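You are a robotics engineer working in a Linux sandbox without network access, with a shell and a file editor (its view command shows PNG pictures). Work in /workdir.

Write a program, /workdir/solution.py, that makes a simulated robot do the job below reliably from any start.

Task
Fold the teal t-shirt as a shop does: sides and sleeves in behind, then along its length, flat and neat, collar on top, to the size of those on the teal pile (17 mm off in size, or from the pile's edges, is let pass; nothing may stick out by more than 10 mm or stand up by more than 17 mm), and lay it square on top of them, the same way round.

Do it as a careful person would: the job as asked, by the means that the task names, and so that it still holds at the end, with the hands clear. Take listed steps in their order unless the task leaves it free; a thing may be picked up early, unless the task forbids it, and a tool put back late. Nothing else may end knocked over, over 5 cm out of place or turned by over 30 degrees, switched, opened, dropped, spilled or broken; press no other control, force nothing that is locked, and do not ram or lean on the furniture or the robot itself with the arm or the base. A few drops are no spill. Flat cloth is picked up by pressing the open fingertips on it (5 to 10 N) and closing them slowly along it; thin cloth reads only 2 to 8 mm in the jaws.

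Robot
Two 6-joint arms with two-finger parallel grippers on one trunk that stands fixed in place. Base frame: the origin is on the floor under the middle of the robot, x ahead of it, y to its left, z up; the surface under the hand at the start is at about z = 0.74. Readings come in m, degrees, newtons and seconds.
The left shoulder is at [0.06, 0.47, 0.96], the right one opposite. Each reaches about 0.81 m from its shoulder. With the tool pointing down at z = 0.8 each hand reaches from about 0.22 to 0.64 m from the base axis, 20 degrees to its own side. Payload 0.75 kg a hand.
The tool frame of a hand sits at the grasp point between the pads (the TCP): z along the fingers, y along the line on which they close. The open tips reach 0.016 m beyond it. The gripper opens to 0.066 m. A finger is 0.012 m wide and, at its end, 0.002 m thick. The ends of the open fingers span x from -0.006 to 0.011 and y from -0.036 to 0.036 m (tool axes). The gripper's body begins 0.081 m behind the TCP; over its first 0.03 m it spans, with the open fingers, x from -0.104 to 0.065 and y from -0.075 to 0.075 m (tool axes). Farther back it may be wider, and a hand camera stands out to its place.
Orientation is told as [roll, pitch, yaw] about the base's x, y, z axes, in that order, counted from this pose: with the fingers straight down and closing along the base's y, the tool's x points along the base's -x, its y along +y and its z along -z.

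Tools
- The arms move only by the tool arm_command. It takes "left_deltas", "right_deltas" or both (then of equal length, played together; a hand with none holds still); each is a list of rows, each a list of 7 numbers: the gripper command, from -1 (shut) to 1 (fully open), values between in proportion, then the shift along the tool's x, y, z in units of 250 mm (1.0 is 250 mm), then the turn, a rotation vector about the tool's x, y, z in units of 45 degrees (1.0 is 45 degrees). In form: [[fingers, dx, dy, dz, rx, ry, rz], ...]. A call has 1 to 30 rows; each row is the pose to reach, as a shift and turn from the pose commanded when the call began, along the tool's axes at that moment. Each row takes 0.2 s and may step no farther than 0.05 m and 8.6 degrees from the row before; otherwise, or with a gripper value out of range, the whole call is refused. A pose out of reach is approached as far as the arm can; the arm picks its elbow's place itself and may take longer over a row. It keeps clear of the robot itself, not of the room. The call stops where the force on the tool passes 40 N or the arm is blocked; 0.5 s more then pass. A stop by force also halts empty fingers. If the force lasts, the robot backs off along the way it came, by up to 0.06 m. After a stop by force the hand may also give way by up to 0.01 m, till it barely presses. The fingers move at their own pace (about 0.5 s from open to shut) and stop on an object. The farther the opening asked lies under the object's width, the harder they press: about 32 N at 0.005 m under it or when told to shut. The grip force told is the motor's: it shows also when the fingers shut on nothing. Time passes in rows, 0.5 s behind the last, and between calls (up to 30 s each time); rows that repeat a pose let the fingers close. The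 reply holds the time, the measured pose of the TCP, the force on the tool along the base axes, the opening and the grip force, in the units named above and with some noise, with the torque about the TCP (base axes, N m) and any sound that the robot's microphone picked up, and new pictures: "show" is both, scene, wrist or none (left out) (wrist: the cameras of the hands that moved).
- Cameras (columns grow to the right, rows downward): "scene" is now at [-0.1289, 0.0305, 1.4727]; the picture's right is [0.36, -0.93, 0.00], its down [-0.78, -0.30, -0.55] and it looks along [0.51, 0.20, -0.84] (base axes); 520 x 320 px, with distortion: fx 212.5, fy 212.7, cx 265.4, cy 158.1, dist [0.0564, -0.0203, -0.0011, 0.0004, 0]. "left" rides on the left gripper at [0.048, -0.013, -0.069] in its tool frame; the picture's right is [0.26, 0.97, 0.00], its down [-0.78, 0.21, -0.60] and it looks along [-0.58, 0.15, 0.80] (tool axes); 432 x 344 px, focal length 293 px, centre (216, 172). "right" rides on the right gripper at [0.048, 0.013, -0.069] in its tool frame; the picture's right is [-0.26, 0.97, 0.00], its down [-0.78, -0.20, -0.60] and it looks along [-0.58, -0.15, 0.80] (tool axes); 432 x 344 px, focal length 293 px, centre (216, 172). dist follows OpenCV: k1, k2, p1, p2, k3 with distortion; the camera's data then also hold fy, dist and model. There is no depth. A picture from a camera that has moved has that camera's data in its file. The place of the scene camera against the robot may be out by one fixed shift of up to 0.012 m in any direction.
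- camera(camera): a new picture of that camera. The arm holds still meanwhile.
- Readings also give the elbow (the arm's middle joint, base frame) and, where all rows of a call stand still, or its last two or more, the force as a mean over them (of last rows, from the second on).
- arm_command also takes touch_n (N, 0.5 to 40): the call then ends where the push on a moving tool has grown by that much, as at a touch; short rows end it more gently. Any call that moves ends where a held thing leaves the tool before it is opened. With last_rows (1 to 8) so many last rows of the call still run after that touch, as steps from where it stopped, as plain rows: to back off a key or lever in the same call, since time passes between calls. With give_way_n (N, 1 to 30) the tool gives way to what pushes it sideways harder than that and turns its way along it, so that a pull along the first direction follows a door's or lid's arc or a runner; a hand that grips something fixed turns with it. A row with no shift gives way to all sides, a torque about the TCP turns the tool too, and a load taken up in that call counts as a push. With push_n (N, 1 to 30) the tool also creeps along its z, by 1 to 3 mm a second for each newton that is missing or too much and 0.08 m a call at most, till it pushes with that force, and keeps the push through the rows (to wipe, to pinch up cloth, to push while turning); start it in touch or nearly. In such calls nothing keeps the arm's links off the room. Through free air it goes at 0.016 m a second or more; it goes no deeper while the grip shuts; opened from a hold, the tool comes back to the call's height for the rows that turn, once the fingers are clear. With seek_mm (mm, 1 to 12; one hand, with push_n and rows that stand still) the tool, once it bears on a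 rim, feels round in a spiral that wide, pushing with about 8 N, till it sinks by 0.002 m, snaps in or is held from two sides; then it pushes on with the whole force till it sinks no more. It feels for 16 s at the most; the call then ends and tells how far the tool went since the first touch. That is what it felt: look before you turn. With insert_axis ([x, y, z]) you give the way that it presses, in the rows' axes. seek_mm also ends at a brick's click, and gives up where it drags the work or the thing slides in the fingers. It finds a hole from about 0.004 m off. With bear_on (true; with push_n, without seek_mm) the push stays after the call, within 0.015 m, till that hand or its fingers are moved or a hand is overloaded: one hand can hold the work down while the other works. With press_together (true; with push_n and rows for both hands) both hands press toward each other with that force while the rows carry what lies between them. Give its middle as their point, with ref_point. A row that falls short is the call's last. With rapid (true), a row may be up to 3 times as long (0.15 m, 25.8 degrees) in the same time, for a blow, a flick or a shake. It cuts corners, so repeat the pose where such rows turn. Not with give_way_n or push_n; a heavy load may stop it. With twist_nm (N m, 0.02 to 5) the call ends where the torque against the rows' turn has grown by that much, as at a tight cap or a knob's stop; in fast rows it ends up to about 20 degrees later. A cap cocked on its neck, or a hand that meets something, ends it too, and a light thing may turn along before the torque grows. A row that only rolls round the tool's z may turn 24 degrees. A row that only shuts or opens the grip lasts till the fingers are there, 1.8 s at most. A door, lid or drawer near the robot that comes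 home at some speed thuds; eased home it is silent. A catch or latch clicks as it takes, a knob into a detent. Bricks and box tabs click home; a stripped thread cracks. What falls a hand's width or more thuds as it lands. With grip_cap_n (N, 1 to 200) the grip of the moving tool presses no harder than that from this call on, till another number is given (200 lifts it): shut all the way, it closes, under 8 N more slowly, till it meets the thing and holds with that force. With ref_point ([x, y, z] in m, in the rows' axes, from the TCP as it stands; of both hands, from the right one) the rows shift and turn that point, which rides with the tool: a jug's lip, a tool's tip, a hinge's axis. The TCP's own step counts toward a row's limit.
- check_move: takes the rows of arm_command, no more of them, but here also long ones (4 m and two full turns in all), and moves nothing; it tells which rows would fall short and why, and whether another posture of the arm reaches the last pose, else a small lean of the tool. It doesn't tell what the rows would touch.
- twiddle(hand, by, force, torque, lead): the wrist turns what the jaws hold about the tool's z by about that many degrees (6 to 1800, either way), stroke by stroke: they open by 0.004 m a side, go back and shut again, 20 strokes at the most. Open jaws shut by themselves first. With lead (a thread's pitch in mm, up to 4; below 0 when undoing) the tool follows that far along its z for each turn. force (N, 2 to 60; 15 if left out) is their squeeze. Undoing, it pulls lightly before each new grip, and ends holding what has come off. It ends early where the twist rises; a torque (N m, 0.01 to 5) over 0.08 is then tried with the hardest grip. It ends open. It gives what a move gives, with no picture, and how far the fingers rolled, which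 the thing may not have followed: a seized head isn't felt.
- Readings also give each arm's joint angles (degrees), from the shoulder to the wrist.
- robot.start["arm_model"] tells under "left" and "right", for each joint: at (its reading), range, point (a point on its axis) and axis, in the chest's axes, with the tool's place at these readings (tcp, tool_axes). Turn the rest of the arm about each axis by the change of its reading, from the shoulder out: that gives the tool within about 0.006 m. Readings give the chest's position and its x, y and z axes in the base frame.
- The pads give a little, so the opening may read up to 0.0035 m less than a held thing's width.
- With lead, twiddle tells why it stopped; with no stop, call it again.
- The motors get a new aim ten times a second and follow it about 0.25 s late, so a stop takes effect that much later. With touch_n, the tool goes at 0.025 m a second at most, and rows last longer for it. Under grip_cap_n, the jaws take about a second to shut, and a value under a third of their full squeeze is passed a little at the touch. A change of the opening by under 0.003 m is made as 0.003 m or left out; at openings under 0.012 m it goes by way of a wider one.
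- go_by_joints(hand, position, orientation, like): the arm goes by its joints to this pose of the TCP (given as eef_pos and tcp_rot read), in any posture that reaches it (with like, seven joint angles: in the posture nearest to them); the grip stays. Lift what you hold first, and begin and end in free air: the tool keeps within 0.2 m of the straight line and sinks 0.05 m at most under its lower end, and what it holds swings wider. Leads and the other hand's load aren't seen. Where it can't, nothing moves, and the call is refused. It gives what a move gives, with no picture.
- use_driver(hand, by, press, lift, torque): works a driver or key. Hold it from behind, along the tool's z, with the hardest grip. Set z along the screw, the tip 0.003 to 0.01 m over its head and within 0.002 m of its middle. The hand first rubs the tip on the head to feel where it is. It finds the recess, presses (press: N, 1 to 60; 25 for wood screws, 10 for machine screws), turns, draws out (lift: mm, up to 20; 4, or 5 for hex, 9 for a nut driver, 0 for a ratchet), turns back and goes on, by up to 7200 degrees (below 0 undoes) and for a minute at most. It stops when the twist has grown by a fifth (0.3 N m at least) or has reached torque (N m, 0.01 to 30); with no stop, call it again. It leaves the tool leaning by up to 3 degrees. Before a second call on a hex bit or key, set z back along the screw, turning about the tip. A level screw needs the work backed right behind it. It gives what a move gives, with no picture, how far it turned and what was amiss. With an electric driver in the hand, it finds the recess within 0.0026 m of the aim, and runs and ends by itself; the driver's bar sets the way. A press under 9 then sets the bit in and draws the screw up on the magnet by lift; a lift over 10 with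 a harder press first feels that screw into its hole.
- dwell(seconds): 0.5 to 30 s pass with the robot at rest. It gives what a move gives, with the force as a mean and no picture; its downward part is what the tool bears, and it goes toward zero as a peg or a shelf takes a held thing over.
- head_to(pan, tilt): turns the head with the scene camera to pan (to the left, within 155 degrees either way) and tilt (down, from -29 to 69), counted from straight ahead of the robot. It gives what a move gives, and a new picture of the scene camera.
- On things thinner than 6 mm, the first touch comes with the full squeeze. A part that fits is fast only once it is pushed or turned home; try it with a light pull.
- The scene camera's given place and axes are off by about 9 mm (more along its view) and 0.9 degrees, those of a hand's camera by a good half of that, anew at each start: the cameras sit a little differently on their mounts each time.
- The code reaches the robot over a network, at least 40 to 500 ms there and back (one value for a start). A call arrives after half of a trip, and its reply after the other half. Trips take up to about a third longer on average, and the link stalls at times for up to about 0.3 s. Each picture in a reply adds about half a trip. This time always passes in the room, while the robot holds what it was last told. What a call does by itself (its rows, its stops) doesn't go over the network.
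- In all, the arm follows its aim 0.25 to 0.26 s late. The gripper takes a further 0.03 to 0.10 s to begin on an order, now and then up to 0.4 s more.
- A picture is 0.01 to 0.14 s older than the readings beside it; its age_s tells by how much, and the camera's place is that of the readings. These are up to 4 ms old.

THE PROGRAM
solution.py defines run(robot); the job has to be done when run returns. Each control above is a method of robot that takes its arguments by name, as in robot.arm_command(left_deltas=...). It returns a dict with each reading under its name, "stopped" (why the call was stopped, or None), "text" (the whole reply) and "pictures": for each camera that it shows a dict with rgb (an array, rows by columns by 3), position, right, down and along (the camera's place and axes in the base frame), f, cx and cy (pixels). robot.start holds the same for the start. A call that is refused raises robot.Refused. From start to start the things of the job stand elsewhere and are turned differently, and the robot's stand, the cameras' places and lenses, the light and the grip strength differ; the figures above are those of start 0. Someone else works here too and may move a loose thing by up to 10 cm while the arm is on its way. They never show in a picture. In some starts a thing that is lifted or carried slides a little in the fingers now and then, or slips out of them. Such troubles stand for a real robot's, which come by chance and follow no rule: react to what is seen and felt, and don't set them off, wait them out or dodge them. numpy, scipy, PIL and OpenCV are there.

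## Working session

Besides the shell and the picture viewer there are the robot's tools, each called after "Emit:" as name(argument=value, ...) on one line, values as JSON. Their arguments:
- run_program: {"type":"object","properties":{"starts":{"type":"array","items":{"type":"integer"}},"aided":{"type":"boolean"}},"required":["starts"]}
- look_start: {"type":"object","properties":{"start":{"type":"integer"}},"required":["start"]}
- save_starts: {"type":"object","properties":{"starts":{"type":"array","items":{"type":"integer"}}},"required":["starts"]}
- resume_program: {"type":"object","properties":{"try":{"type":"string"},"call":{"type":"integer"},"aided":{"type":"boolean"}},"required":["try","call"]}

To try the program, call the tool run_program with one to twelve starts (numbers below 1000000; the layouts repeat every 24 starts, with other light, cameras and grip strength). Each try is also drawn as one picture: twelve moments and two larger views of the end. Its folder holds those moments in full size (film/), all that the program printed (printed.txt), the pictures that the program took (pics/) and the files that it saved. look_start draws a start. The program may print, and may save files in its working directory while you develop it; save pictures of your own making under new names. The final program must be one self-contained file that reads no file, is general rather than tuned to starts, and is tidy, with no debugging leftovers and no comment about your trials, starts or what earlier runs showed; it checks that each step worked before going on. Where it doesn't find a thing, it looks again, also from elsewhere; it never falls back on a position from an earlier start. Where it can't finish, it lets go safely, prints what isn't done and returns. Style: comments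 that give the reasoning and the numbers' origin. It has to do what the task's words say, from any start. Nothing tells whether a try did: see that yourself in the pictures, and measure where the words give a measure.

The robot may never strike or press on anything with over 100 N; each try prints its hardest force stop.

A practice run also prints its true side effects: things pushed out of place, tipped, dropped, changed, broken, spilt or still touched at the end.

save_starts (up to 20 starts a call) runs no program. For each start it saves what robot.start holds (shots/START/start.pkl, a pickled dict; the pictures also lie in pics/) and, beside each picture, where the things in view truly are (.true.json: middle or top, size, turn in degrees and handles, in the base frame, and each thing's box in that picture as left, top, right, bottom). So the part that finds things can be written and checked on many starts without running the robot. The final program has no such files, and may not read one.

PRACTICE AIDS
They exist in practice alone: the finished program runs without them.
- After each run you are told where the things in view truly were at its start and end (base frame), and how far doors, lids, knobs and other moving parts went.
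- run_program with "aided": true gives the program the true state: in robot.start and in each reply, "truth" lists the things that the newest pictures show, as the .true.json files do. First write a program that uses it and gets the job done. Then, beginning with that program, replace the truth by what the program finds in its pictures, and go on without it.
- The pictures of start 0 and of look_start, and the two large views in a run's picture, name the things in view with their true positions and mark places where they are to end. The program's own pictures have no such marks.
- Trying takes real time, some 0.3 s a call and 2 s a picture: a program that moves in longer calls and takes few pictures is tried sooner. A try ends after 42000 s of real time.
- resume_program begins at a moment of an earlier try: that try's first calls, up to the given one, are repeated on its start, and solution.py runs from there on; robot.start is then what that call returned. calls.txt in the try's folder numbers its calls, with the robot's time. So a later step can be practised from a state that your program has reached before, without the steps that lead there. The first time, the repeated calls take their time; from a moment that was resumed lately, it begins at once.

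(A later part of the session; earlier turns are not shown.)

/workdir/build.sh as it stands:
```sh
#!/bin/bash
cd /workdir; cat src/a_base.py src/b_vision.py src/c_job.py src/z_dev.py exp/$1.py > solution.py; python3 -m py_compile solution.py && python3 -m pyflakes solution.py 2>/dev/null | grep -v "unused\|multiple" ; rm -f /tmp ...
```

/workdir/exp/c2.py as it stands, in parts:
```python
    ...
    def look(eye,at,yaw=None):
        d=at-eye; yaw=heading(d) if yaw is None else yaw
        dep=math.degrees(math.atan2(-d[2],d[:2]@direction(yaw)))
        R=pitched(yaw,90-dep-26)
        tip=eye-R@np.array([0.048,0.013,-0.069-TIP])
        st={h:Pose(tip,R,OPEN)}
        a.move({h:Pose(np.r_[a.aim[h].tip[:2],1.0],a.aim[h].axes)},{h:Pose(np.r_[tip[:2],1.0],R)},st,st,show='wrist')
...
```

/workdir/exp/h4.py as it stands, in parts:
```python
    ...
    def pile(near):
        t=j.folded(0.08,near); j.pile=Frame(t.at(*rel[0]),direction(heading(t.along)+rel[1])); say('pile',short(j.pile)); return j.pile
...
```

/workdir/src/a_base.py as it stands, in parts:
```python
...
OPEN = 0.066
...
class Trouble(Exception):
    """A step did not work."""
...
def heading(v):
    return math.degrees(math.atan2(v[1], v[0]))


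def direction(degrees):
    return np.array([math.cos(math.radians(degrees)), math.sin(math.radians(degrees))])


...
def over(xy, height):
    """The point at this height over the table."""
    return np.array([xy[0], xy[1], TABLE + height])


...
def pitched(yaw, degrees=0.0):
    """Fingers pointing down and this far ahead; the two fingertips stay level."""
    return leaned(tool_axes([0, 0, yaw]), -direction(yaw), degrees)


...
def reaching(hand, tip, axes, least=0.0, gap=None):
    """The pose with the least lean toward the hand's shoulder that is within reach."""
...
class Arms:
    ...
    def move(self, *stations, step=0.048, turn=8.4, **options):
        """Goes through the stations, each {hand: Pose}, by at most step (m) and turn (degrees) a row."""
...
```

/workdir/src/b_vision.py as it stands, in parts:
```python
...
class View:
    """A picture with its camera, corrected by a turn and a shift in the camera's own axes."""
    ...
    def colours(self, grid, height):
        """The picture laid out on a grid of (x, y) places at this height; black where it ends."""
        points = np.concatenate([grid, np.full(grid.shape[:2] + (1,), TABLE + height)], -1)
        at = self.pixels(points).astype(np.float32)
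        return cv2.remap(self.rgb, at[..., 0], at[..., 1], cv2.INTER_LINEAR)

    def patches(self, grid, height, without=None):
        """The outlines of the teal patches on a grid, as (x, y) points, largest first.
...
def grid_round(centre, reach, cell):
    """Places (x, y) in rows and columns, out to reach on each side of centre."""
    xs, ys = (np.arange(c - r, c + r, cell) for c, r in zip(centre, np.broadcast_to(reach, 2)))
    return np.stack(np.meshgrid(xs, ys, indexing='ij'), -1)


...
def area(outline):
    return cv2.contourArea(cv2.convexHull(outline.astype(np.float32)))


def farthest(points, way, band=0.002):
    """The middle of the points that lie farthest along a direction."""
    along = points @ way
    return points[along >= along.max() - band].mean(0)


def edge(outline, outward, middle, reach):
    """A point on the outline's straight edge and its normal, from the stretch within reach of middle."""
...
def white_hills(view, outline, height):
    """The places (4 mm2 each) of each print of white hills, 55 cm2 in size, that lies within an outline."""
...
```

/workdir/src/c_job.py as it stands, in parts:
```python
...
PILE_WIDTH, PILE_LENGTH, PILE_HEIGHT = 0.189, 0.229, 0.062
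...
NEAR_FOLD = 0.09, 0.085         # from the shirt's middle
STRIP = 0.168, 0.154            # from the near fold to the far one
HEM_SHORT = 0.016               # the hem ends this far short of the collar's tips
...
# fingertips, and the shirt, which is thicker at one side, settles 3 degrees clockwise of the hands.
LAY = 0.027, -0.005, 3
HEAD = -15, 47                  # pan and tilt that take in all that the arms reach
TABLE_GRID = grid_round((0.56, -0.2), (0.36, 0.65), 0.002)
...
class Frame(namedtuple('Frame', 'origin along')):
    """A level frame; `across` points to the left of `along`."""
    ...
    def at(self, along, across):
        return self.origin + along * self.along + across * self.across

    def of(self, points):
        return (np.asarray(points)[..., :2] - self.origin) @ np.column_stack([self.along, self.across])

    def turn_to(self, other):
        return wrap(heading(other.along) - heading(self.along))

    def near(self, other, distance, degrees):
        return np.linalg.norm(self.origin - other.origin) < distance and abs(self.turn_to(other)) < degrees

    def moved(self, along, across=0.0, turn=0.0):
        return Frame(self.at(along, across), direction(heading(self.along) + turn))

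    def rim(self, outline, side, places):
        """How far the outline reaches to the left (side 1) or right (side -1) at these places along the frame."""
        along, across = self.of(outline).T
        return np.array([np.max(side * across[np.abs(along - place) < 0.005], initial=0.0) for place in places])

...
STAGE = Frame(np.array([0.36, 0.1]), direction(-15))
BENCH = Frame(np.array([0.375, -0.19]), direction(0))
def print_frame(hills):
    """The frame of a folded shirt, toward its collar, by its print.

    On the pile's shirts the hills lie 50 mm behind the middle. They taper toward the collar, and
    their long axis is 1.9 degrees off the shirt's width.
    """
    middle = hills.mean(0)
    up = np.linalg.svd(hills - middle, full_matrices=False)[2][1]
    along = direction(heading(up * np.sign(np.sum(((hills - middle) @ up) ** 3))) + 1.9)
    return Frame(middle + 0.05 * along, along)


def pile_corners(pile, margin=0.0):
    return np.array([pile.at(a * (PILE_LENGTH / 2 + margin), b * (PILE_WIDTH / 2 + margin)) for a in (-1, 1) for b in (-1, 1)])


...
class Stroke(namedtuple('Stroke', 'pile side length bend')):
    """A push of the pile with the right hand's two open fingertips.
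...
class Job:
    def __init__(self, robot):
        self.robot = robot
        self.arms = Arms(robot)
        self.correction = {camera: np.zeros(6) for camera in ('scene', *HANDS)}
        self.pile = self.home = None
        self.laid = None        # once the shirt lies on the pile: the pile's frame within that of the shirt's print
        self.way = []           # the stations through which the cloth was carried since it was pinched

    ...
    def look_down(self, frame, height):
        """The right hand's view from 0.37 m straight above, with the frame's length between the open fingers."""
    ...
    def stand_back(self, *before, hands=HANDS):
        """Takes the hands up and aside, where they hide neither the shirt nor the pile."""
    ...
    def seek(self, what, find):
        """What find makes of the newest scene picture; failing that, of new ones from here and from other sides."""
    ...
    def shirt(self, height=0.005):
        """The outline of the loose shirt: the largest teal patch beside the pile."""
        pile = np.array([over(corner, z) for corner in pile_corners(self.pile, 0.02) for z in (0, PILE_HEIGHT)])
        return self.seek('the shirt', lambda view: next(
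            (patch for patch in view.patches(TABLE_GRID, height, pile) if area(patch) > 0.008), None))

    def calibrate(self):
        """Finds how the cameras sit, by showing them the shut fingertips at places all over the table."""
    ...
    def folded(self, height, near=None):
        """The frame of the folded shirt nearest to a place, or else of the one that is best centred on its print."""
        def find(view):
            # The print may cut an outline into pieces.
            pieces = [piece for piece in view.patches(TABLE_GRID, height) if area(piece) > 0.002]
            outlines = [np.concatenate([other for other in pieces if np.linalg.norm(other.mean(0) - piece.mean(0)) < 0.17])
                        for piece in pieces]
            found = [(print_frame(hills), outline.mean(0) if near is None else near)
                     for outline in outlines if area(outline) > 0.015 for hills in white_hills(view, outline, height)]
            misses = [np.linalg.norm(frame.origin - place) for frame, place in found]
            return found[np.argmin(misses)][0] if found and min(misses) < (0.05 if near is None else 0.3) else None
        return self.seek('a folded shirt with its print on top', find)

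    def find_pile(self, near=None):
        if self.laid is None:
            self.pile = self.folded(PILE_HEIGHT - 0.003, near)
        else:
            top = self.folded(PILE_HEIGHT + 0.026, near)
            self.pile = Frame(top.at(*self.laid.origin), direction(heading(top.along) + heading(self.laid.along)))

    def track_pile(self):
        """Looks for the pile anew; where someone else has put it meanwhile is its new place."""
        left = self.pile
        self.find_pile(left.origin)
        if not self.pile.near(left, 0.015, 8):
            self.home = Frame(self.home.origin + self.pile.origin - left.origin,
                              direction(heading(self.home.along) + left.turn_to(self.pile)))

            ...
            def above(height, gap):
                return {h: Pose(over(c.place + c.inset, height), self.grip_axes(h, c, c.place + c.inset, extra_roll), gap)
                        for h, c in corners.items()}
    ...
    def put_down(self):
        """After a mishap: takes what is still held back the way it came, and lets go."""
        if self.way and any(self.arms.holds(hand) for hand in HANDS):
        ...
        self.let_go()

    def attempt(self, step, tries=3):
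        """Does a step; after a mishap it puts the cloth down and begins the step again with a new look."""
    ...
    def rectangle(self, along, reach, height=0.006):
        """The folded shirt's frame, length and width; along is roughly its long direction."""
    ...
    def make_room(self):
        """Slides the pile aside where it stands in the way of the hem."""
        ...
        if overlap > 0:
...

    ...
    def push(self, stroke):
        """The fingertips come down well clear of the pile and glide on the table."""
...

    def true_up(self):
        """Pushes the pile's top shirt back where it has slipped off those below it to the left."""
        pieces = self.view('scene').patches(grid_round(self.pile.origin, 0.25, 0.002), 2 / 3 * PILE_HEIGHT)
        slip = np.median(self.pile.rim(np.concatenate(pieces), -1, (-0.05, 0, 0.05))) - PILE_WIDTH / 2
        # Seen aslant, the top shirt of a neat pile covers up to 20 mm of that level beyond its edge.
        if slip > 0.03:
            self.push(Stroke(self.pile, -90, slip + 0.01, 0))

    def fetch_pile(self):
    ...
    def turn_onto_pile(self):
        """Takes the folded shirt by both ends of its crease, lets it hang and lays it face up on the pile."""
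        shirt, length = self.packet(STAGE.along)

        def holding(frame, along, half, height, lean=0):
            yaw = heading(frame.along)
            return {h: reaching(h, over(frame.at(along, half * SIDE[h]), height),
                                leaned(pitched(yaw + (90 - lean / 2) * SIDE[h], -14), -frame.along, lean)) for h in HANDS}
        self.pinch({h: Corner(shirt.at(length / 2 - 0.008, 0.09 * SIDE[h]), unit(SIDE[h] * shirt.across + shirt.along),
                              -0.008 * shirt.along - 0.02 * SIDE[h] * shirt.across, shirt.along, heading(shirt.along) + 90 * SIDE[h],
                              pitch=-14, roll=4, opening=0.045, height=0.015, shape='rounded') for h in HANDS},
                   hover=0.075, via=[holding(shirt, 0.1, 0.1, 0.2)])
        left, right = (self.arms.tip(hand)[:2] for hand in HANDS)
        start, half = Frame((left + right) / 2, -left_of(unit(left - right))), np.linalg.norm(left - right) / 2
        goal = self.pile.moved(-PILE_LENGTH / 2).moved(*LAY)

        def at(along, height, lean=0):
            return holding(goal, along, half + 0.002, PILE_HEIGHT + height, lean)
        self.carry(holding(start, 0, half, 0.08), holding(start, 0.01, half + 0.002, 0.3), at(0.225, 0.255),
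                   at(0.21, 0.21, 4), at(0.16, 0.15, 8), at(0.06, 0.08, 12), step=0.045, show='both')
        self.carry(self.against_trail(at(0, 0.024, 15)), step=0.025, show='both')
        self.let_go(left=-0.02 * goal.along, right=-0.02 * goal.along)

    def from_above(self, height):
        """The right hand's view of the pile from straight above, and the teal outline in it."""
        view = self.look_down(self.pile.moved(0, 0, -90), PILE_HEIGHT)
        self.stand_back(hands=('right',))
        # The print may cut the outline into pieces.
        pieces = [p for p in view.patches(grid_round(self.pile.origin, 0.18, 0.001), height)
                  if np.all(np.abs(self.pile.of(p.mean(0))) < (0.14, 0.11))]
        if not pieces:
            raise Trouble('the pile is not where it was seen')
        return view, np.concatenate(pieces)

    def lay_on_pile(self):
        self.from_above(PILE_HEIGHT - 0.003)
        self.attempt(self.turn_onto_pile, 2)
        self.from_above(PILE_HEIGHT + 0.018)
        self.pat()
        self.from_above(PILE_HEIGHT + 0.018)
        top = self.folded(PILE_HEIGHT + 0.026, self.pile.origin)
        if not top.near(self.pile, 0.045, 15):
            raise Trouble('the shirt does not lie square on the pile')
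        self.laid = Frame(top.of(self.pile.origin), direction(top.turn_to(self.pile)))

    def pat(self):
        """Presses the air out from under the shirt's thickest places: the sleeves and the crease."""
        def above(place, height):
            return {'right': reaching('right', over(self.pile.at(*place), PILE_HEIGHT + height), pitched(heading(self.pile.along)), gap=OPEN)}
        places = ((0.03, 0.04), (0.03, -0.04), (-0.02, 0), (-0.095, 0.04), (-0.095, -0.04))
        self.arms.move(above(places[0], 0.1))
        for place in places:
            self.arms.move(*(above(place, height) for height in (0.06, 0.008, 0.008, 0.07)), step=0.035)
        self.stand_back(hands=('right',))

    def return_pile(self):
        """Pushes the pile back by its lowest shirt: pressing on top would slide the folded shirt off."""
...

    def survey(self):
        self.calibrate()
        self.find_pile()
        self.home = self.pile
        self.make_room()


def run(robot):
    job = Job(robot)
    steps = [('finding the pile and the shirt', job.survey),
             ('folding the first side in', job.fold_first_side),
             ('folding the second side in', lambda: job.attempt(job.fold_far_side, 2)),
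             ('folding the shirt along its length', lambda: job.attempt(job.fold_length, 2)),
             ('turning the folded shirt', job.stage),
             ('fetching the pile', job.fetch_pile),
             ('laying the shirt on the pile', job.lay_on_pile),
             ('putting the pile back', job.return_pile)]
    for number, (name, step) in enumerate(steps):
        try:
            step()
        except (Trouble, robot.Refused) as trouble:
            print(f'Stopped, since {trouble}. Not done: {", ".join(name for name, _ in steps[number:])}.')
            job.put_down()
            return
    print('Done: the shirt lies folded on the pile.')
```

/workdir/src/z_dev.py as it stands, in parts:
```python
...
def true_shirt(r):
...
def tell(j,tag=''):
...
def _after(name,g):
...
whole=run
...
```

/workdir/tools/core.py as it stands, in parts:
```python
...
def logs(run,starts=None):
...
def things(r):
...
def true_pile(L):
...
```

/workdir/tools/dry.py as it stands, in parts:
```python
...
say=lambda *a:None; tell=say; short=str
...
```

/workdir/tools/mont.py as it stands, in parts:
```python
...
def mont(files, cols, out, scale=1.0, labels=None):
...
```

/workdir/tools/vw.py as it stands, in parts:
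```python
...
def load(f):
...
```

```bash
cd /workdir; python3 - <<'EOF'
p='src/b_vision.py'; s=open(p).read()
def rep(a,b):
    global s
    assert s.count(a)==1,(s.count(a),a); s=s.replace(a,b)
rep('''    along = points @ way
''','''    if not len(points):
        raise Trouble('a part of the shirt is not in view')
    along = points @ way
''')
open(p,'w').write(s)
p='src/c_job.py'; s=open(p).read()
rep("LAY = 0.027, -0.005, 3","LAY = 0.027, -0.002, 3")
rep('''    def near(self, other, distance, degrees):''','''    def way_to(self, other):
        """What `moved` takes to arrive at the other frame."""
        return (*self.of(other.origin), self.turn_to(other))

    def near(self, other, distance, degrees):''')
rep('''def pile_corners(pile''','''def folded_shirts(view, grid, height):
    """The frame and the outline of each shirt in view that lies folded with its print on top."""
    # The print may cut an outline into pieces.
    pieces = [piece for piece in view.patches(grid, height) if area(piece) > 0.002]
    outlines = [np.concatenate([other for other in pieces if np.linalg.norm(other.mean(0) - piece.mean(0)) < 0.17])
                for piece in pieces]
    return [(print_frame(hills), outline) for outline in outlines if area(outline) > 0.015
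            for hills in white_hills(view, outline, height)]


def pile_corners(pile''')
a=s.index("            # The print may cut an outline into pieces.\n            pieces"); b=s.index("        return self.seek('a folded shirt with")
s=s[:a]+'''            found = folded_shirts(view, TABLE_GRID, height)
            misses = [np.linalg.norm(frame.origin - (outline.mean(0) if near is None else near)) for frame, outline in found]
            return found[np.argmin(misses)][0] if found and min(misses) < (0.05 if near is None else 0.3) else None
'''+s[b:]
rep('''            top = self.folded(PILE_HEIGHT + 0.026, near)
            self.pile = Frame(top.at(*self.laid.origin), direction(heading(top.along) + heading(self.laid.along)))
''','''            self.pile = self.folded(PILE_HEIGHT + 0.026, near).moved(*self.laid)
''')
rep("self.laid = None        # once the shirt lies on the pile: the pile's frame within that of the shirt's print","self.laid = None        # once the shirt lies on the pile: the way from the frame of its print to the pile's")
rep('''        pieces = self.view('scene').patches(grid_round(self.pile.origin, 0.25, 0.002), 2 / 3 * PILE_HEIGHT)
        slip = np.median(self.pile.rim(np.concatenate(pieces), -1, (-0.05, 0, 0.05))) - PILE_WIDTH / 2
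        # Seen aslant, the top shirt of a neat pile covers up to 20 mm of that level beyond its edge.
        if slip > 0.03:
            self.push(Stroke(self.pile, -90, slip + 0.01, 0))
''','''        pieces = self.view('scene').patches(grid_round(self.pile.origin, 0.25, 0.002), 2 / 3 * PILE_HEIGHT)
        slip = np.median(self.pile.rim(np.vstack([self.pile.origin, *pieces]), -1, (-0.05, 0, 0.05))) - PILE_WIDTH / 2
        # A neat pile reads up to 15 mm; the shirts' round edges make a slip look 15 mm less than it is.
        if slip > 0.022:
            self.push(Stroke(self.pile, -90, slip + 0.025, 0))
''')
rep("        goal = self.pile.moved(-PILE_LENGTH / 2).moved(*LAY)\n","        goal = self.pile.moved(-PILE_LENGTH / 2, 0.6 * shirt.of(start.origin)[1]).moved(*LAY)\n")
a=s.index("    def from_above"); b=s.index("    def pat(self)")
s=s[:a]+'''    def from_above(self, height):
        """The frame and the outline of the pile's top shirt, as the right hand sees them from straight above."""
        view = self.look_down(self.pile.moved(0, 0, -90), PILE_HEIGHT)
        self.stand_back(hands=('right',))
        for frame, outline in folded_shirts(view, grid_round(self.pile.origin, 0.18, 0.001), height):
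            if frame.near(self.pile, 0.08, 20):
                return frame, outline
        raise Trouble('the pile has no neat shirt on top')

    def lay_on_pile(self):
        # The hand's camera is off by centimetres from this far, but by the same in each look.
        seen = self.pile.way_to(self.from_above(PILE_HEIGHT)[0])
        self.attempt(self.turn_onto_pile, 2)
        self.pat()
        outline = self.pile.moved(*seen).of(self.from_above(PILE_HEIGHT + 0.013)[1])
        self.laid = self.folded(PILE_HEIGHT + 0.026, self.pile.origin).way_to(self.pile)
        if np.max(np.abs(outline) - (PILE_LENGTH / 2, PILE_WIDTH / 2)) > 0.017:
            raise Trouble('the shirt does not lie square on the pile')

'''+s[b:]
a=s.index("    def survey(self)")
s=s[:a]+'''    def survey(self):
        self.calibrate()
        self.find_pile()
        self.home = self.pile
        self.make_room()

    def give_up(self):
        """Lets go of the shirt and leaves the pile in its place."""
        self.put_down()
        if self.home is not None:
            self.track_pile()
            self.return_pile()


def run(robot):
    job = Job(robot)
    steps = [('finding the pile and the shirt', job.survey),
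             ('folding the first side in', job.fold_first_side),
             ('folding the second side in', lambda: job.attempt(job.fold_far_side, 2)),
             ('folding the shirt along its length', lambda: job.attempt(job.fold_length, 2)),
             ('turning the folded shirt', job.stage),
             ('fetching the pile', job.fetch_pile),
             ('laying the shirt square on the pile', job.lay_on_pile),
             ('putting the pile back', job.return_pile)]
    try:
        while steps:
            steps[0][1]()
            del steps[0]
        print('Done: the shirt lies folded on the pile.')
    except (Trouble, robot.Refused) as trouble:
        print(f'Stopped, since {trouble}. Not done: {", ".join(name for name, _ in steps[:-1] or steps)}.')
        try:
            job.give_up()
        except (Trouble, robot.Refused) as trouble:
            print(f'The pile may not be in its place: {trouble}.')
'''
open(p,'w').write(s)
EOF
cat > tools/y7.py <<'EOF'
exec(open('tools/y2.py').read().split("if __name__")[0])
mm=lambda v:np.round(1000*np.asarray(v)).astype(int)
ims=[];labs=[]
def draw(W,g,h,lab):
    u,v=np.meshgrid(np.arange(0.15,-0.15,-0.0008),np.arange(0.13,-0.13,-0.0008),indexing='ij'); G=g.origin+u[...,None]*g.along+v[...,None]*g.across
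    im=np.ascontiguousarray(np.clip(W.colours(G,h)*1.2,0,255).astype(np.uint8)[...,::-1])
    for m,c in ((0,(0,255,255)),(0.01,(0,0,255))):
        cv2.rectangle(im,(round((0.13-0.0945-m)/0.0008),round((0.15-0.1145-m)/0.0008)),(round((0.13+0.0945+m)/0.0008),round((0.15+0.1145+m)/0.0008)),c,1)
    ims.append(im); labs.append(lab)
mode=sys.argv[2] if len(sys.argv)>2 else 'last'
for run in sys.argv[1].split(','):
  for s,L in logs(run,list(map(int,sys.argv[3].split(','))) if len(sys.argv)>3 else None):
    corr=pickle.load(open(f'/workdir/runs/{run}_start{s}/state.pkl','rb'))[0]
    downs=[i for i,(t,r,_) in enumerate(L) if 'from_above' in t and 'right' in (r.get('pictures') or {})]
    g=None
    for n,i in enumerate(downs):
        V=View(L[i][1]['pictures']['right'],corr['right']); h=PILE_HEIGHT+(0.013 if n else 0)
        F=[x for x in folded_shirts(V,grid_round(BENCH.origin,0.2,0.001),h) if x[0].near(BENCH,0.1,25)]
        if not F: print(run,s,i,'NONE'); continue
        if g is None: g=F[0][0]
        o=F[0][1]; q=g.of(o); pl=np.arange(-0.1,0.101,0.025); T=true_shirt(L[i][1])
        print(run,s,i,'top',T and mm(T['top_z']-0.802),'size',mm(np.ptp(q,axis=0)),'mid',mm((q.min(0)+q.max(0))/2),'over',mm(np.max(np.abs(q)-(0.1145,0.0945))),'print',np.round(np.array(g.way_to(F[0][0]))*(1000,1000,1)),'L',mm(g.rim(o,1,pl)-0.0945),'R',mm(g.rim(o,-1,pl)-0.0945))
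        if mode=='all' or (mode=='laid' and n) or i==downs[-1] or (mode=='ends' and n==1) or (mode=='pile' and n==0): draw(V,g,h,f'{run} {s}.{i}')
mont(ims,min(6,len(ims)),'/tmp/a.png',1.0,labs)
EOF
python3 tools/y7.py 073 pile
```

```text
073 172 74 top -15 size [224 186] mid [ -1 -10] over 8 print [0. 0. 0.] L [-13 -11 -12 -13 -13 -14 -16 -16 -25] R [ -5  -2  -1   2   4   6   7   8 -25]
073 172 86 top 46 size [244 198] mid [  2 -15] over 19 print [ 19. -25.  -2.] L [-10 -15 -17 -17 -17 -18 -18 -19 -32] R [ 6  5  6  8 14 18 19 16  6]
073 172 98 top 37 size [245 195] mid [  1 -14] over 16 print [ 17. -26.  -2.] L [-11 -14 -16 -17 -17 -18 -17 -16 -32] R [ 3  4  7  9 14 14 16 16  7]
073 174 67 top -24 size [214 179] mid [-3 -5] over 0 print [0. 0. 0.] L [-19 -15 -14 -12 -11 -11 -11 -11 -39] R [ -7  -4  -4  -3  -3  -1  -2   0 -33]
073 174 79 top 40 size [230 199] mid [-5 -1] over 6 print [ 7. -7. -9.] L [  3   1   0  -3  -5  -9 -11 -14 -31] R [-12  -7  -7  -3   0   3   6   1 -39]
073 174 91 top 35 size [233 200] mid [-6 -2] over 8 print [  4. -13.  -8.] L [  3   1  -1  -3  -4  -7  -8 -13 -28] R [-10  -7  -4  -1   1   3   7   2 -13]
073 175 64 top -21 size [216 180] mid [-3 -5] over 1 print [0. 0. 0.] L [-94 -94 -14 -12 -11 -11 -10 -10 -39] R [ -7  -4  -4  -2  -2   0   0   0 -30]
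073 175 76 top 33 size [230 206] mid [ 1 -1] over 9 print [17. -6. -6.] L [  0  -1  -1   2   5   7   8   3 -15] R [-11  -8  -6  -3   0   3   9   8   2]
073 175 88 top 31 size [230 207] mid [-1  0] over 9 print [16. -9. -6.] L [ -1   0  -1   2   5   8   8   3 -15] R [-11  -8  -5  -2   1   4   9   9   2]
073 177 64 top -26 size [214 176] mid [-3 -8] over 1 print [0. 0. 0.] L [-94 -94 -17 -16 -15 -15 -15 -16 -43] R [ -8  -4  -4  -2  -1   1   1   1 -32]
073 177 76 top 35 size [224 206] mid [-4 -1] over 10 print [ 7. -6. -8.] L [  6   5   4   1   0  -3  -2 -13 -27] R [ -8  -8  -7  -1   3   7   9   6 -38]
073 177 88 top 31 size [226 210] mid [-6 -4] over 15 print [  2. -11.  -8.] L [  6   5   3   1   1  -3   3 -13 -28] R [ -9  -8  -4   1   6  11  14  11 -39]
073 178 64 top -24 size [220 184] mid [-1 -6] over 3 print [0. 0. 0.] L [-16 -13 -12 -10 -10  -9  -9  -9 -26] R [ -6  -3  -2   0   1   3   2   2 -23]
073 178 76 top 38 size [224 201] mid [ 0 -1] over 7 print [10. 13.  1.] L [ 1 -1 -3 -2  0  3  5  2 -2] R [-10  -6  -6  -4   0   6   7   1  -3]
073 178 88 top 34 size [226 200] mid [-3 -2] over 8 print [ 5. 13.  1.] L [-3 -2 -3 -3  0  1  3  1 -3] R [-10  -6  -6  -4   0   7   7   2  -4]
073 179 64 top -20 size [218 179] mid [-2 -6] over 1 print [0. 0. 0.] L [-17 -13 -13 -12 -11 -11 -11 -11 -33] R [ -8  -5  -5  -3  -2   0   0   0 -32]
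073 179 76 top 44 size [231 191] mid [-5 -6] over 8 print [ 10. -10.  -8.] L [ -9  -7  -8  -9  -9  -7  -5  -6 -21] R [-11  -7  -6  -3   4   7   8   5 -38]
073 179 88 top 37 size [233 192] mid [-6 -6] over 8 print [  7. -12.  -7.] L [ -9  -7  -8  -9  -8  -5  -5  -6 -23] R [-11  -7  -3   2   7   8   7   6 -14]
073 180 64 top -28 size [216 178] mid [-2 -6] over 1 print [0. 0. 0.] L [-19 -15 -15 -14 -12 -13 -13 -12 -36] R [ -9  -6  -6  -3  -1   1   0   1 -31]
073 180 75 top 41 size [237 188] mid [ 1 -7] over 6 print [14. -2. -7.] L [ -8 -13 -10 -11 -12 -12  -8 -13 -25] R [-13  -9  -9  -7  -3   1   4   6 -38]
073 180 86 top 37 size [240 187] mid [-1 -6] over 6 print [11. -5. -7.] L [ -9 -13 -12 -14 -11 -12  -7 -15 -24] R [-13 -10  -9  -7  -2   0   2   5 -21]
073 181 74 top -20 size [213 174] mid [-4 -6] over -1 print [0. 0. 0.] L [-18 -15 -16 -15 -15 -13 -15 -16 -47] R [-11  -8  -8  -5  -3  -2  -1  -2 -38]
073 181 86 top 35 size [228 201] mid [ -3 -11] over 17 print [ 18. -14.  -5.] L [-13 -18 -15 -13 -10  -8  -7 -19 -36] R [ -9 -10  -6   0   7  13  17   9 -68]
073 181 98 top 36 size [232 200] mid [ -5 -12] over 18 print [ 12. -18.  -6.] L [-17 -18 -15 -13 -10  -7  -7 -20 -39] R [-10  -7  -1   5  11  14  18  10 -75]
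073 182 74 top -24 size [219 180] mid [-3 -5] over 1 print [0. 0. 0.] L [-14 -11 -12 -10 -10 -10 -10 -10 -28] R [ -8  -5  -4  -2  -1   0   0   0 -31]
073 182 86 top 42 size [233 198] mid [-3 -8] over 13 print [14. -7. -1.] L [ -5  -5  -4  -8 -10  -6 -12 -11 -21] R [-8 -4  0  4  6  9 13 12 -7]
073 182 98 top 42 size [232 200] mid [-5 -9] over 14 print [10. -9. -1.] L [ -5  -5  -3  -6  -8 -13 -13 -14 -32] R [-8 -2  1  5  6 10 14 13 -9]
073 183 64 top -13 size [213 181] mid [-3 -8] over 4 print [0. 0. 0.] L [-94 -94 -16 -14 -13 -12 -12 -12 -40] R [ -6  -2  -1   1   2   4   4   4 -31]
073 183 76 top 39 size [222 190] mid [-8  0] over 5 print [ 7. 11. -2.] L [ -5  -9 -10  -6  -1   1  -1  -3 -24] R [-11  -6  -5  -2  -1   0   1   1 -37]
073 183 88 top 36 size [228 189] mid [-11   0] over 10 print [ 2. 10. -0.] L [ -8 -10 -10  -6  -1  -1  -4  -6 -27] R [-11  -6  -5  -2  -1   1   0   1 -36]
```

View /tmp/a.png

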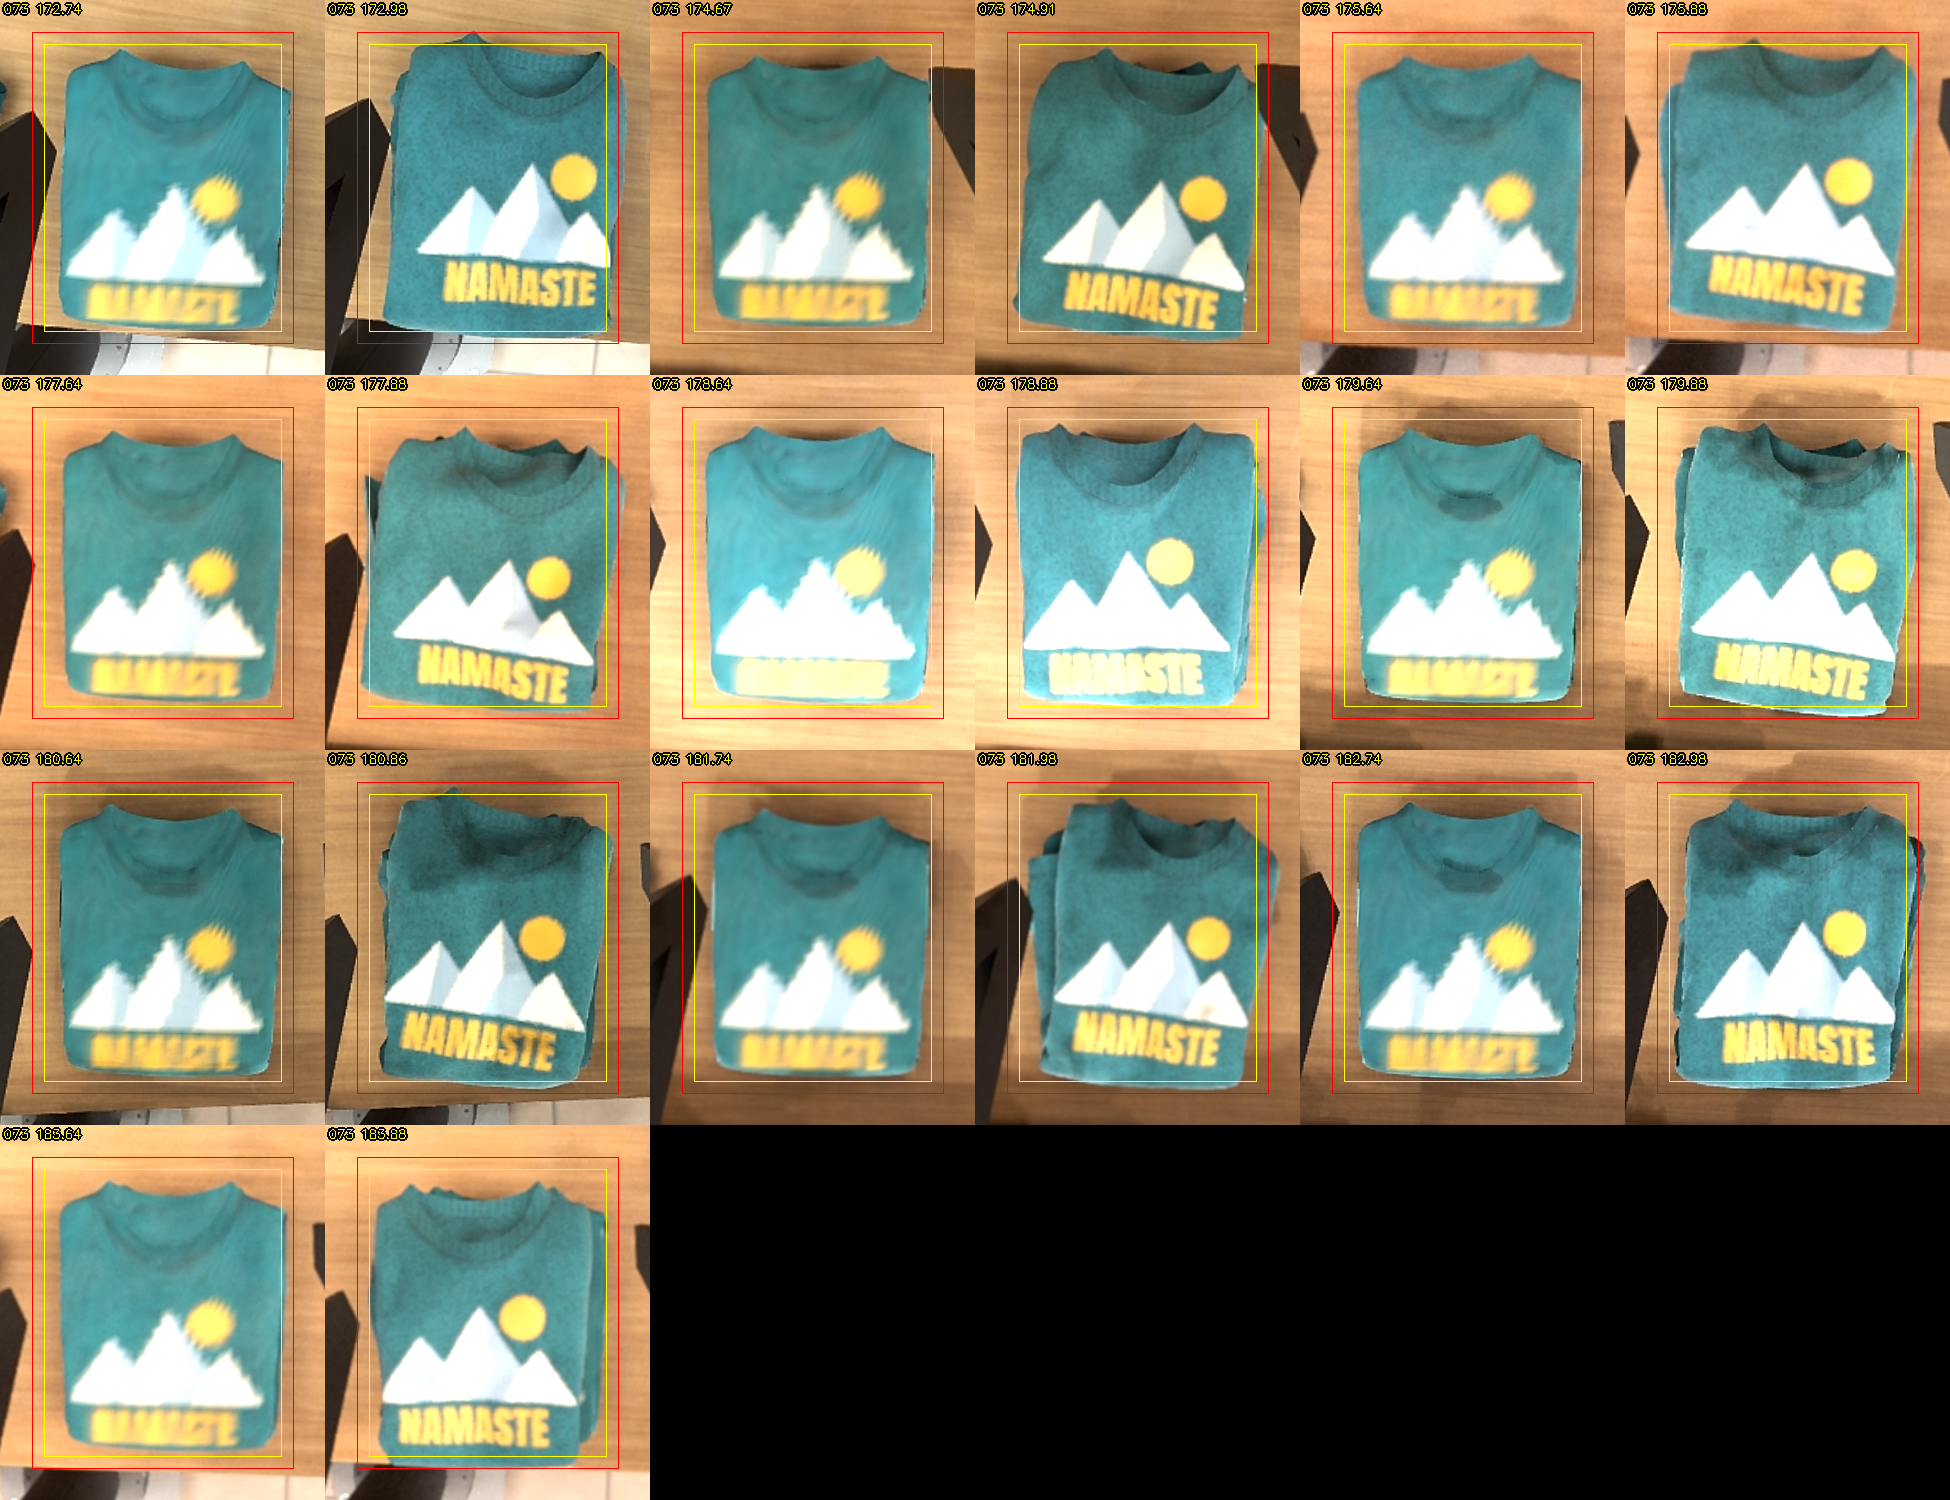

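```bash
cd /workdir; python3 - <<'EOF'
exec(open('tools/core.py').read())
for s,L in logs('073',[175,179]):
    i=[i for i,(t,r,_) in enumerate(L) if 'from_above' in t and 'right' in (r.get('pictures') or {})][-1]
    for x in things(L[i][1]): print(x)
for s,L in logs('073'):
    try: i=[i for i,(t,r,_) in enumerate(L) if 'from_above' in t and 'right' in (r.get('pictures') or {})][-1]
    except: continue
    T=true_shirt(L[i][1]); p=true_pile(L[i:]) or true_pile(L[i-12:]); print(s,{k:v for k,v in T.items() if k in('size','yaw','centre')},p['centre'],p['yaw'])
EOF
```

```text
{'name': 'teal t-shirt', 'centre': [0.376, -0.184, 0.815], 'corners': [[0.277, -0.268, 0.824], [0.482, -0.277, 0.81], [0.489, -0.109, 0.812], [0.288, -0.095, 0.819]], 'top_z': 0.833, 'own_corners': [[0.463, -0.134, 0.807], [0.459, -0.244, 0.81], [0.425, -0.135, 0.821], [0.412, -0.234, 0.818]], 'lies_open': 0.29, 'neck': [0.487, -0.208, 0.804]}
{'name': 'folded teal t-shirt', 'centre': [0.38, -0.192, 0.792], 'size': [0.189, 0.229, 0.021], 'yaw': -90.0, 'tilt': 0, 'foot_top_z': [0.782, 0.802]}
{'name': 'folded teal t-shirt', 'centre': [0.385, -0.195, 0.771], 'size': [0.189, 0.229, 0.021], 'yaw': -88.0, 'tilt': 0, 'foot_top_z': [0.758, 0.783]}
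{'name': 'folded teal t-shirt', 'centre': [0.388, -0.192, 0.75], 'size': [0.189, 0.229, 0.021], 'yaw': -91.0, 'tilt': 0, 'foot_top_z': [0.738, 0.762]}
{'name': 'teal t-shirt', 'centre': [0.365, -0.199, 0.816], 'corners': [[0.268, -0.124, 0.82], [0.267, -0.285, 0.813], [0.474, -0.28, 0.816], [0.457, -0.102, 0.814]], 'top_z': 0.839, 'own_corners': [[0.467, -0.135, 0.811], [0.431, -0.243, 0.827], [0.405, -0.145, 0.826], [0.402, -0.241, 0.825]], 'lies_open': 0.26, 'neck': [0.467, -0.214, 0.804]}
{'name': 'folded teal t-shirt', 'centre': [0.375, -0.199, 0.792], 'size': [0.189, 0.229, 0.021], 'yaw': -86.0, 'tilt': 0, 'foot_top_z': [0.782, 0.802]}
{'name': 'folded teal t-shirt', 'centre': [0.382, -0.201, 0.771], 'size': [0.189, 0.229, 0.021], 'yaw': -85.0, 'tilt': 0, 'foot_top_z': [0.758, 0.783]}
{'name': 'folded teal t-shirt', 'centre': [0.387, -0.197, 0.75], 'size': [0.189, 0.229, 0.021], 'yaw': -87.0, 'tilt': 0, 'foot_top_z': [0.738, 0.762]}
172 {'centre': [0.358, -0.197, 0.815]} [0.366, -0.191, 0.792] -87.0
174 {'centre': [0.357, -0.194, 0.815]} [0.373, -0.199, 0.792] -87.0
175 {'centre': [0.376, -0.184, 0.815]} [0.38, -0.192, 0.792] -90.0
177 {'centre': [0.371, -0.173, 0.812]} [0.384, -0.185, 0.792] -88.0
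178 {'centre': [0.374, -0.18, 0.815]} [0.381, -0.187, 0.792] -89.0
179 {'centre': [0.365, -0.199, 0.816]} [0.375, -0.199, 0.792] -86.0
180 {'centre': [0.379, -0.199, 0.817]} [0.389, -0.204, 0.792] -94.0
181 {'centre': [0.369, -0.189, 0.814]} [0.378, -0.184, 0.792] -89.0
182 {'centre': [0.366, -0.183, 0.816]} [0.377, -0.183, 0.792] -89.0
183 {'centre': [0.358, -0.172, 0.816]} [0.378, -0.184, 0.792] -90.0
```

```bash
cd /workdir; python3 - <<'EOF'
p='src/c_job.py'; s=open(p).read()
def rep(a,b):
    global s
    assert s.count(a)==1,(s.count(a),a); s=s.replace(a,b)
rep("LAY = 0.027, -0.002, 3","LAY = 0.027, 0.004, 3")
rep("STRIP = 0.168, 0.154  ","STRIP = 0.166, 0.153  ")
rep('''    On the pile's shirts the hills lie 50 mm behind the middle. They taper toward the collar, and
    their long axis is 1.9 degrees off the shirt's width.''','''    On the pile's shirts the hills lie 50 mm behind the middle and 4 mm to its left. They taper toward
    the collar, and their long axis is 1.9 degrees off the shirt's width.''')
rep("    return Frame(middle + 0.05 * along, along)","    return Frame(middle, along).moved(0.05, -0.004)")
open(p,'w').write(s)
EOF
cat > exp/p6.py <<'EOF'
def _peek(f,h):
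    def g(j): j.look_down(f,h); j.stand_back()
    return g
_after('fold_far_side',_peek(Frame(np.array([0.37,0.12]),direction(0)),0.0))
_after('stage',_peek(STAGE,0.02))
def lay_on_pile(self):
    seen = self.pile.way_to(self.from_above(PILE_HEIGHT)[0])
    def look(tag):
        o = self.pile.moved(*seen).of(self.from_above(PILE_HEIGHT + 0.013)[1]); mid=(o.min(0)+o.max(0))/2
        say('LOOK',tag,np.round(1000*mid),np.round(1000*np.ptp(o,axis=0))); tell(self,tag); return mid
    self.attempt(self.turn_onto_pile, 2)
    look('laid')
    self.pat()
    mid=look('pat')
    def above(place, height, yaw=0):
        return {'right': reaching('right', over(self.pile.at(*place), PILE_HEIGHT + height), pitched(heading(self.pile.along)+yaw), gap=OPEN)}
    places = ((0.08, 0.04), (0.08, -0.04), (0.055, 0), (0.0, 0.04), (0, -0.04), (-0.055, 0.04), (-0.055, -0.04), (-0.095, 0))
    self.arms.move(above(places[0], 0.1))
    for place in places:
        self.arms.move(*(above(place, height) for height in (0.06, 0.008, 0.008, 0.07)), step=0.035)
        T=true_shirt(self.arms.reading); say('PAT',place,T and round(1000*(T['top_z']-0.802)))
    mid=look('more')
    sign=-np.sign(mid[1]); shift=sign*0.012
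    a=(0,sign*0.05); b=(0,sign*0.05+shift); say('NUDGE',shift)
    self.arms.move(above(a,0.12,90),above(a,0.05,90))
    self.arms.move(above(a,0.008,90),above(a,0.008,90),above(b,0.008,90),above(b,0.008,90),above(b,0.07,90),above(b,0.12,90),step=0.035)
    mid=look('nudged')
    self.laid = self.folded(PILE_HEIGHT + 0.026, self.pile.origin).way_to(self.pile)
Job.lay_on_pile=lay_on_pile
def job(robot):
    say('variant 0'); whole(robot)
EOF
./build.sh p6; cat tools/dry.py | head -70
```

```text
# dry run of the later steps with made-up perception; flags joint limits and hand-hand clearance
import sys; sys.path.insert(0,'tools')
exec(open('tools/core.py').read())
import inspect,re,os
exec(re.match(r'P=.*',open(f'exp/{sys.argv[1]}.py').read()).group(0))
say=lambda *a:None; tell=say; short=str
if len(sys.argv)>2:
  for s,L in logs('043',[0]):
    for t,r,c in L[-3:]+L[5:7]:
        for h in HANDS: p=pose_of(r,h); print(np.round(posture(h,p.tip,p.axes),2),r[h+'_joint angles'])
def cloud(p):
    pts=[(x,y,z) for x in (-0.104,-0.05,0,0.065) for y in (-0.075,0,0.075) for z in (-0.081,-0.111) if not (abs(y)>0 and x<-0.06)]+[(0.065,0,-0.056)]+[(0,0,z) for z in (-0.15,-0.2)]
    return p.tip-TIP*p.axes[:,2]+np.array(pts)@p.axes.T
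def inside(q,p):
    l=(q-(p.tip-TIP*p.axes[:,2]))@p.axes
    e=np.maximum(np.array([-0.05,-0.075,-0.2])-l,l-np.array([0.065,0.075,-0.081])); return (np.linalg.norm(np.maximum(e,0),axis=1)+np.minimum(e.max(1),0)).min()
class Mock:
    def __init__(s):
        s.start=dict(pickle.load(open('shots/0/start.pkl','rb'))); s.r=dict(s.start); s.worst={}
    def arm_command(s,show=None,**kw):
        f=inspect.currentframe().f_back; rows=f.f_locals['rows']; first,last=f.f_locals['first'],f.f_locals['last']; names=[]
        while f.f_back: names.append(f.f_code.co_name); f=f.f_back
        tag='.'.join(n for n in names[::-1] if n not in('move','go'))
        w=s.worst.setdefault(tag,dict(slack=1,j7=0,bend=180,gap=1,near=1,low=1))
        now={h:pose_of(s.r,h) for h in HANDS}
        for i in range(first+1,last+1):
            for h in rows:
                p=rows[h][i]; now[h]=p; sp,d,b,t=posture(h,p.tip,p.axes)
                w['slack']=min(w['slack'],slack(h,p.tip,p.axes)); w['j7']=max(w['j7'],abs(t)); w['bend']=min(w['bend'],b)
                w['near']=min(w['near'],np.linalg.norm((p.tip-SHOULDER[h])[:2])); w['low']=min(w['low'],cloud(p)[:,2].min()-TABLE)
            g=min(inside(cloud(now['left']),now['right']),inside(cloud(now['right']),now['left'])); w['gap']=min(w['gap'],g)
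            if os.environ.get('V') and re.search(os.environ['V'],tag) and s.v and i%2==0: print(tag[-14:],*[f"{h[0]} {np.round(now[h].tip,3)} z{np.round(now[h].axes[:2,2],2)} {np.round(posture(h,now[h].tip,now[h].axes)[2:])}" for h in HANDS],round(g,3))
        for h in rows:
            p=rows[h][last]; s.r[h+'_eef_pos']=p.tip-TIP*p.axes[:,2]; s.r[h+'_tcp_rot']=Rotation.from_matrix(p.axes@np.diag([-1.,1,-1])).as_euler('xyz',degrees=True)
            s.r[h+'_finger_gap']=max(p.gap,0.003)
        s.r.update(stopped=None,text=''); return dict(s.r)
def poly(f,pts):
    pts=np.array([f.at(*p) for p in pts]); return np.concatenate([np.linspace(a,b,int(np.linalg.norm(a-b)/0.002)+1) for a,b in zip(pts,np.roll(pts,-1,0))])
def go(home,psi,dy=0):
    j=Job(M); j.pile=j.home=home; j.stand_back(); j.corner_close_up=lambda h,c:c.place
    f=Frame(np.array([0.335,0.13+dy]),direction(psi))
    out=[poly(f,[(0,0.05),(0.03,0.16),(0.095,0.245),(0.17,0.2),(0.15,0.1625),(0.44,0.1625),(0.44,-0.095),(0.02,-0.095),(0,-0.05)])]
    j.shirt=lambda *a:out[0]
    st={'pile':home,'pkg':None}
    def slide(way,height,*a,**k):
        st['pile' if height>0.05 else 'pkg']=way[-1]; return Job.slide(j,way,height,*a,**k)
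    j.slide=slide
    def folded(height,near=None):
        if height<0.03: return Frame(st['pkg'].at(0.015,0),st['pkg'].along)
        fr=inspect.currentframe().f_back.f_back
        if 'end' in fr.f_locals and fr.f_code.co_name=='shove': st['pile']=fr.f_locals['end']
        return st['pile']
    j.folded=folded
    j.make_room(); j.fold_far_side()
    out[0]=poly(f,[(0,0.05),(0.02,0.09),(0.44,0.075),(0.44,-0.095),(0.02,-0.095),(0,-0.05)])
    carry=j.carry
    def c2(*a,**k):
        carry(*a,**k); out[0]=poly(f,[(0.05,0.09),(0.24-P['back'],0.075),(0.24-P['back'],-0.095),(0.05,-0.095)])
    j.carry=c2; st['pkg']=j.fold_length(); j.carry=carry
    j.stage(st['pkg'].origin); j.fetch_pile(); j.tow_onto_pile()
    try: j.return_pile()
    except Trouble as e: print(e)
    return st
M=Mock()
H=[(0.45,-0.39,-4),(0.5,-0.49,-1),(0.357,-0.59,-27),(0.54,-0.53,12),(0.473,-0.405,33),(0.427,-0.647,-22),(0.325,-0.515,20),(0.545,-0.595,-29),(0.4,-0.423,-29),(0.579,-0.627,-22),(0.392,-0.64,13),(0.354,-0.384,8),(0.58,-0.38,-33),(0.32,-0.38,-33),(0.58,-0.65,33)]
for i,(x,y,h) in enumerate(H):
    M.v=i==int(os.environ.get('I',1)); st=go(Frame(np.array([x,y]),direction(h)),P['psi']+(-5,0,5)[i%3],(-0.01,0.005)[i%2]); print((x,y,h),np.round(1000*(st['pile'].origin-[x,y])),round(heading(st['pile'].along)-h),end=' | ')
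print('\npkg')
for t,w in M.worst.items(): print(f'{t:50s}',{k:round(float(v),3) for k,v in w.items()})
```

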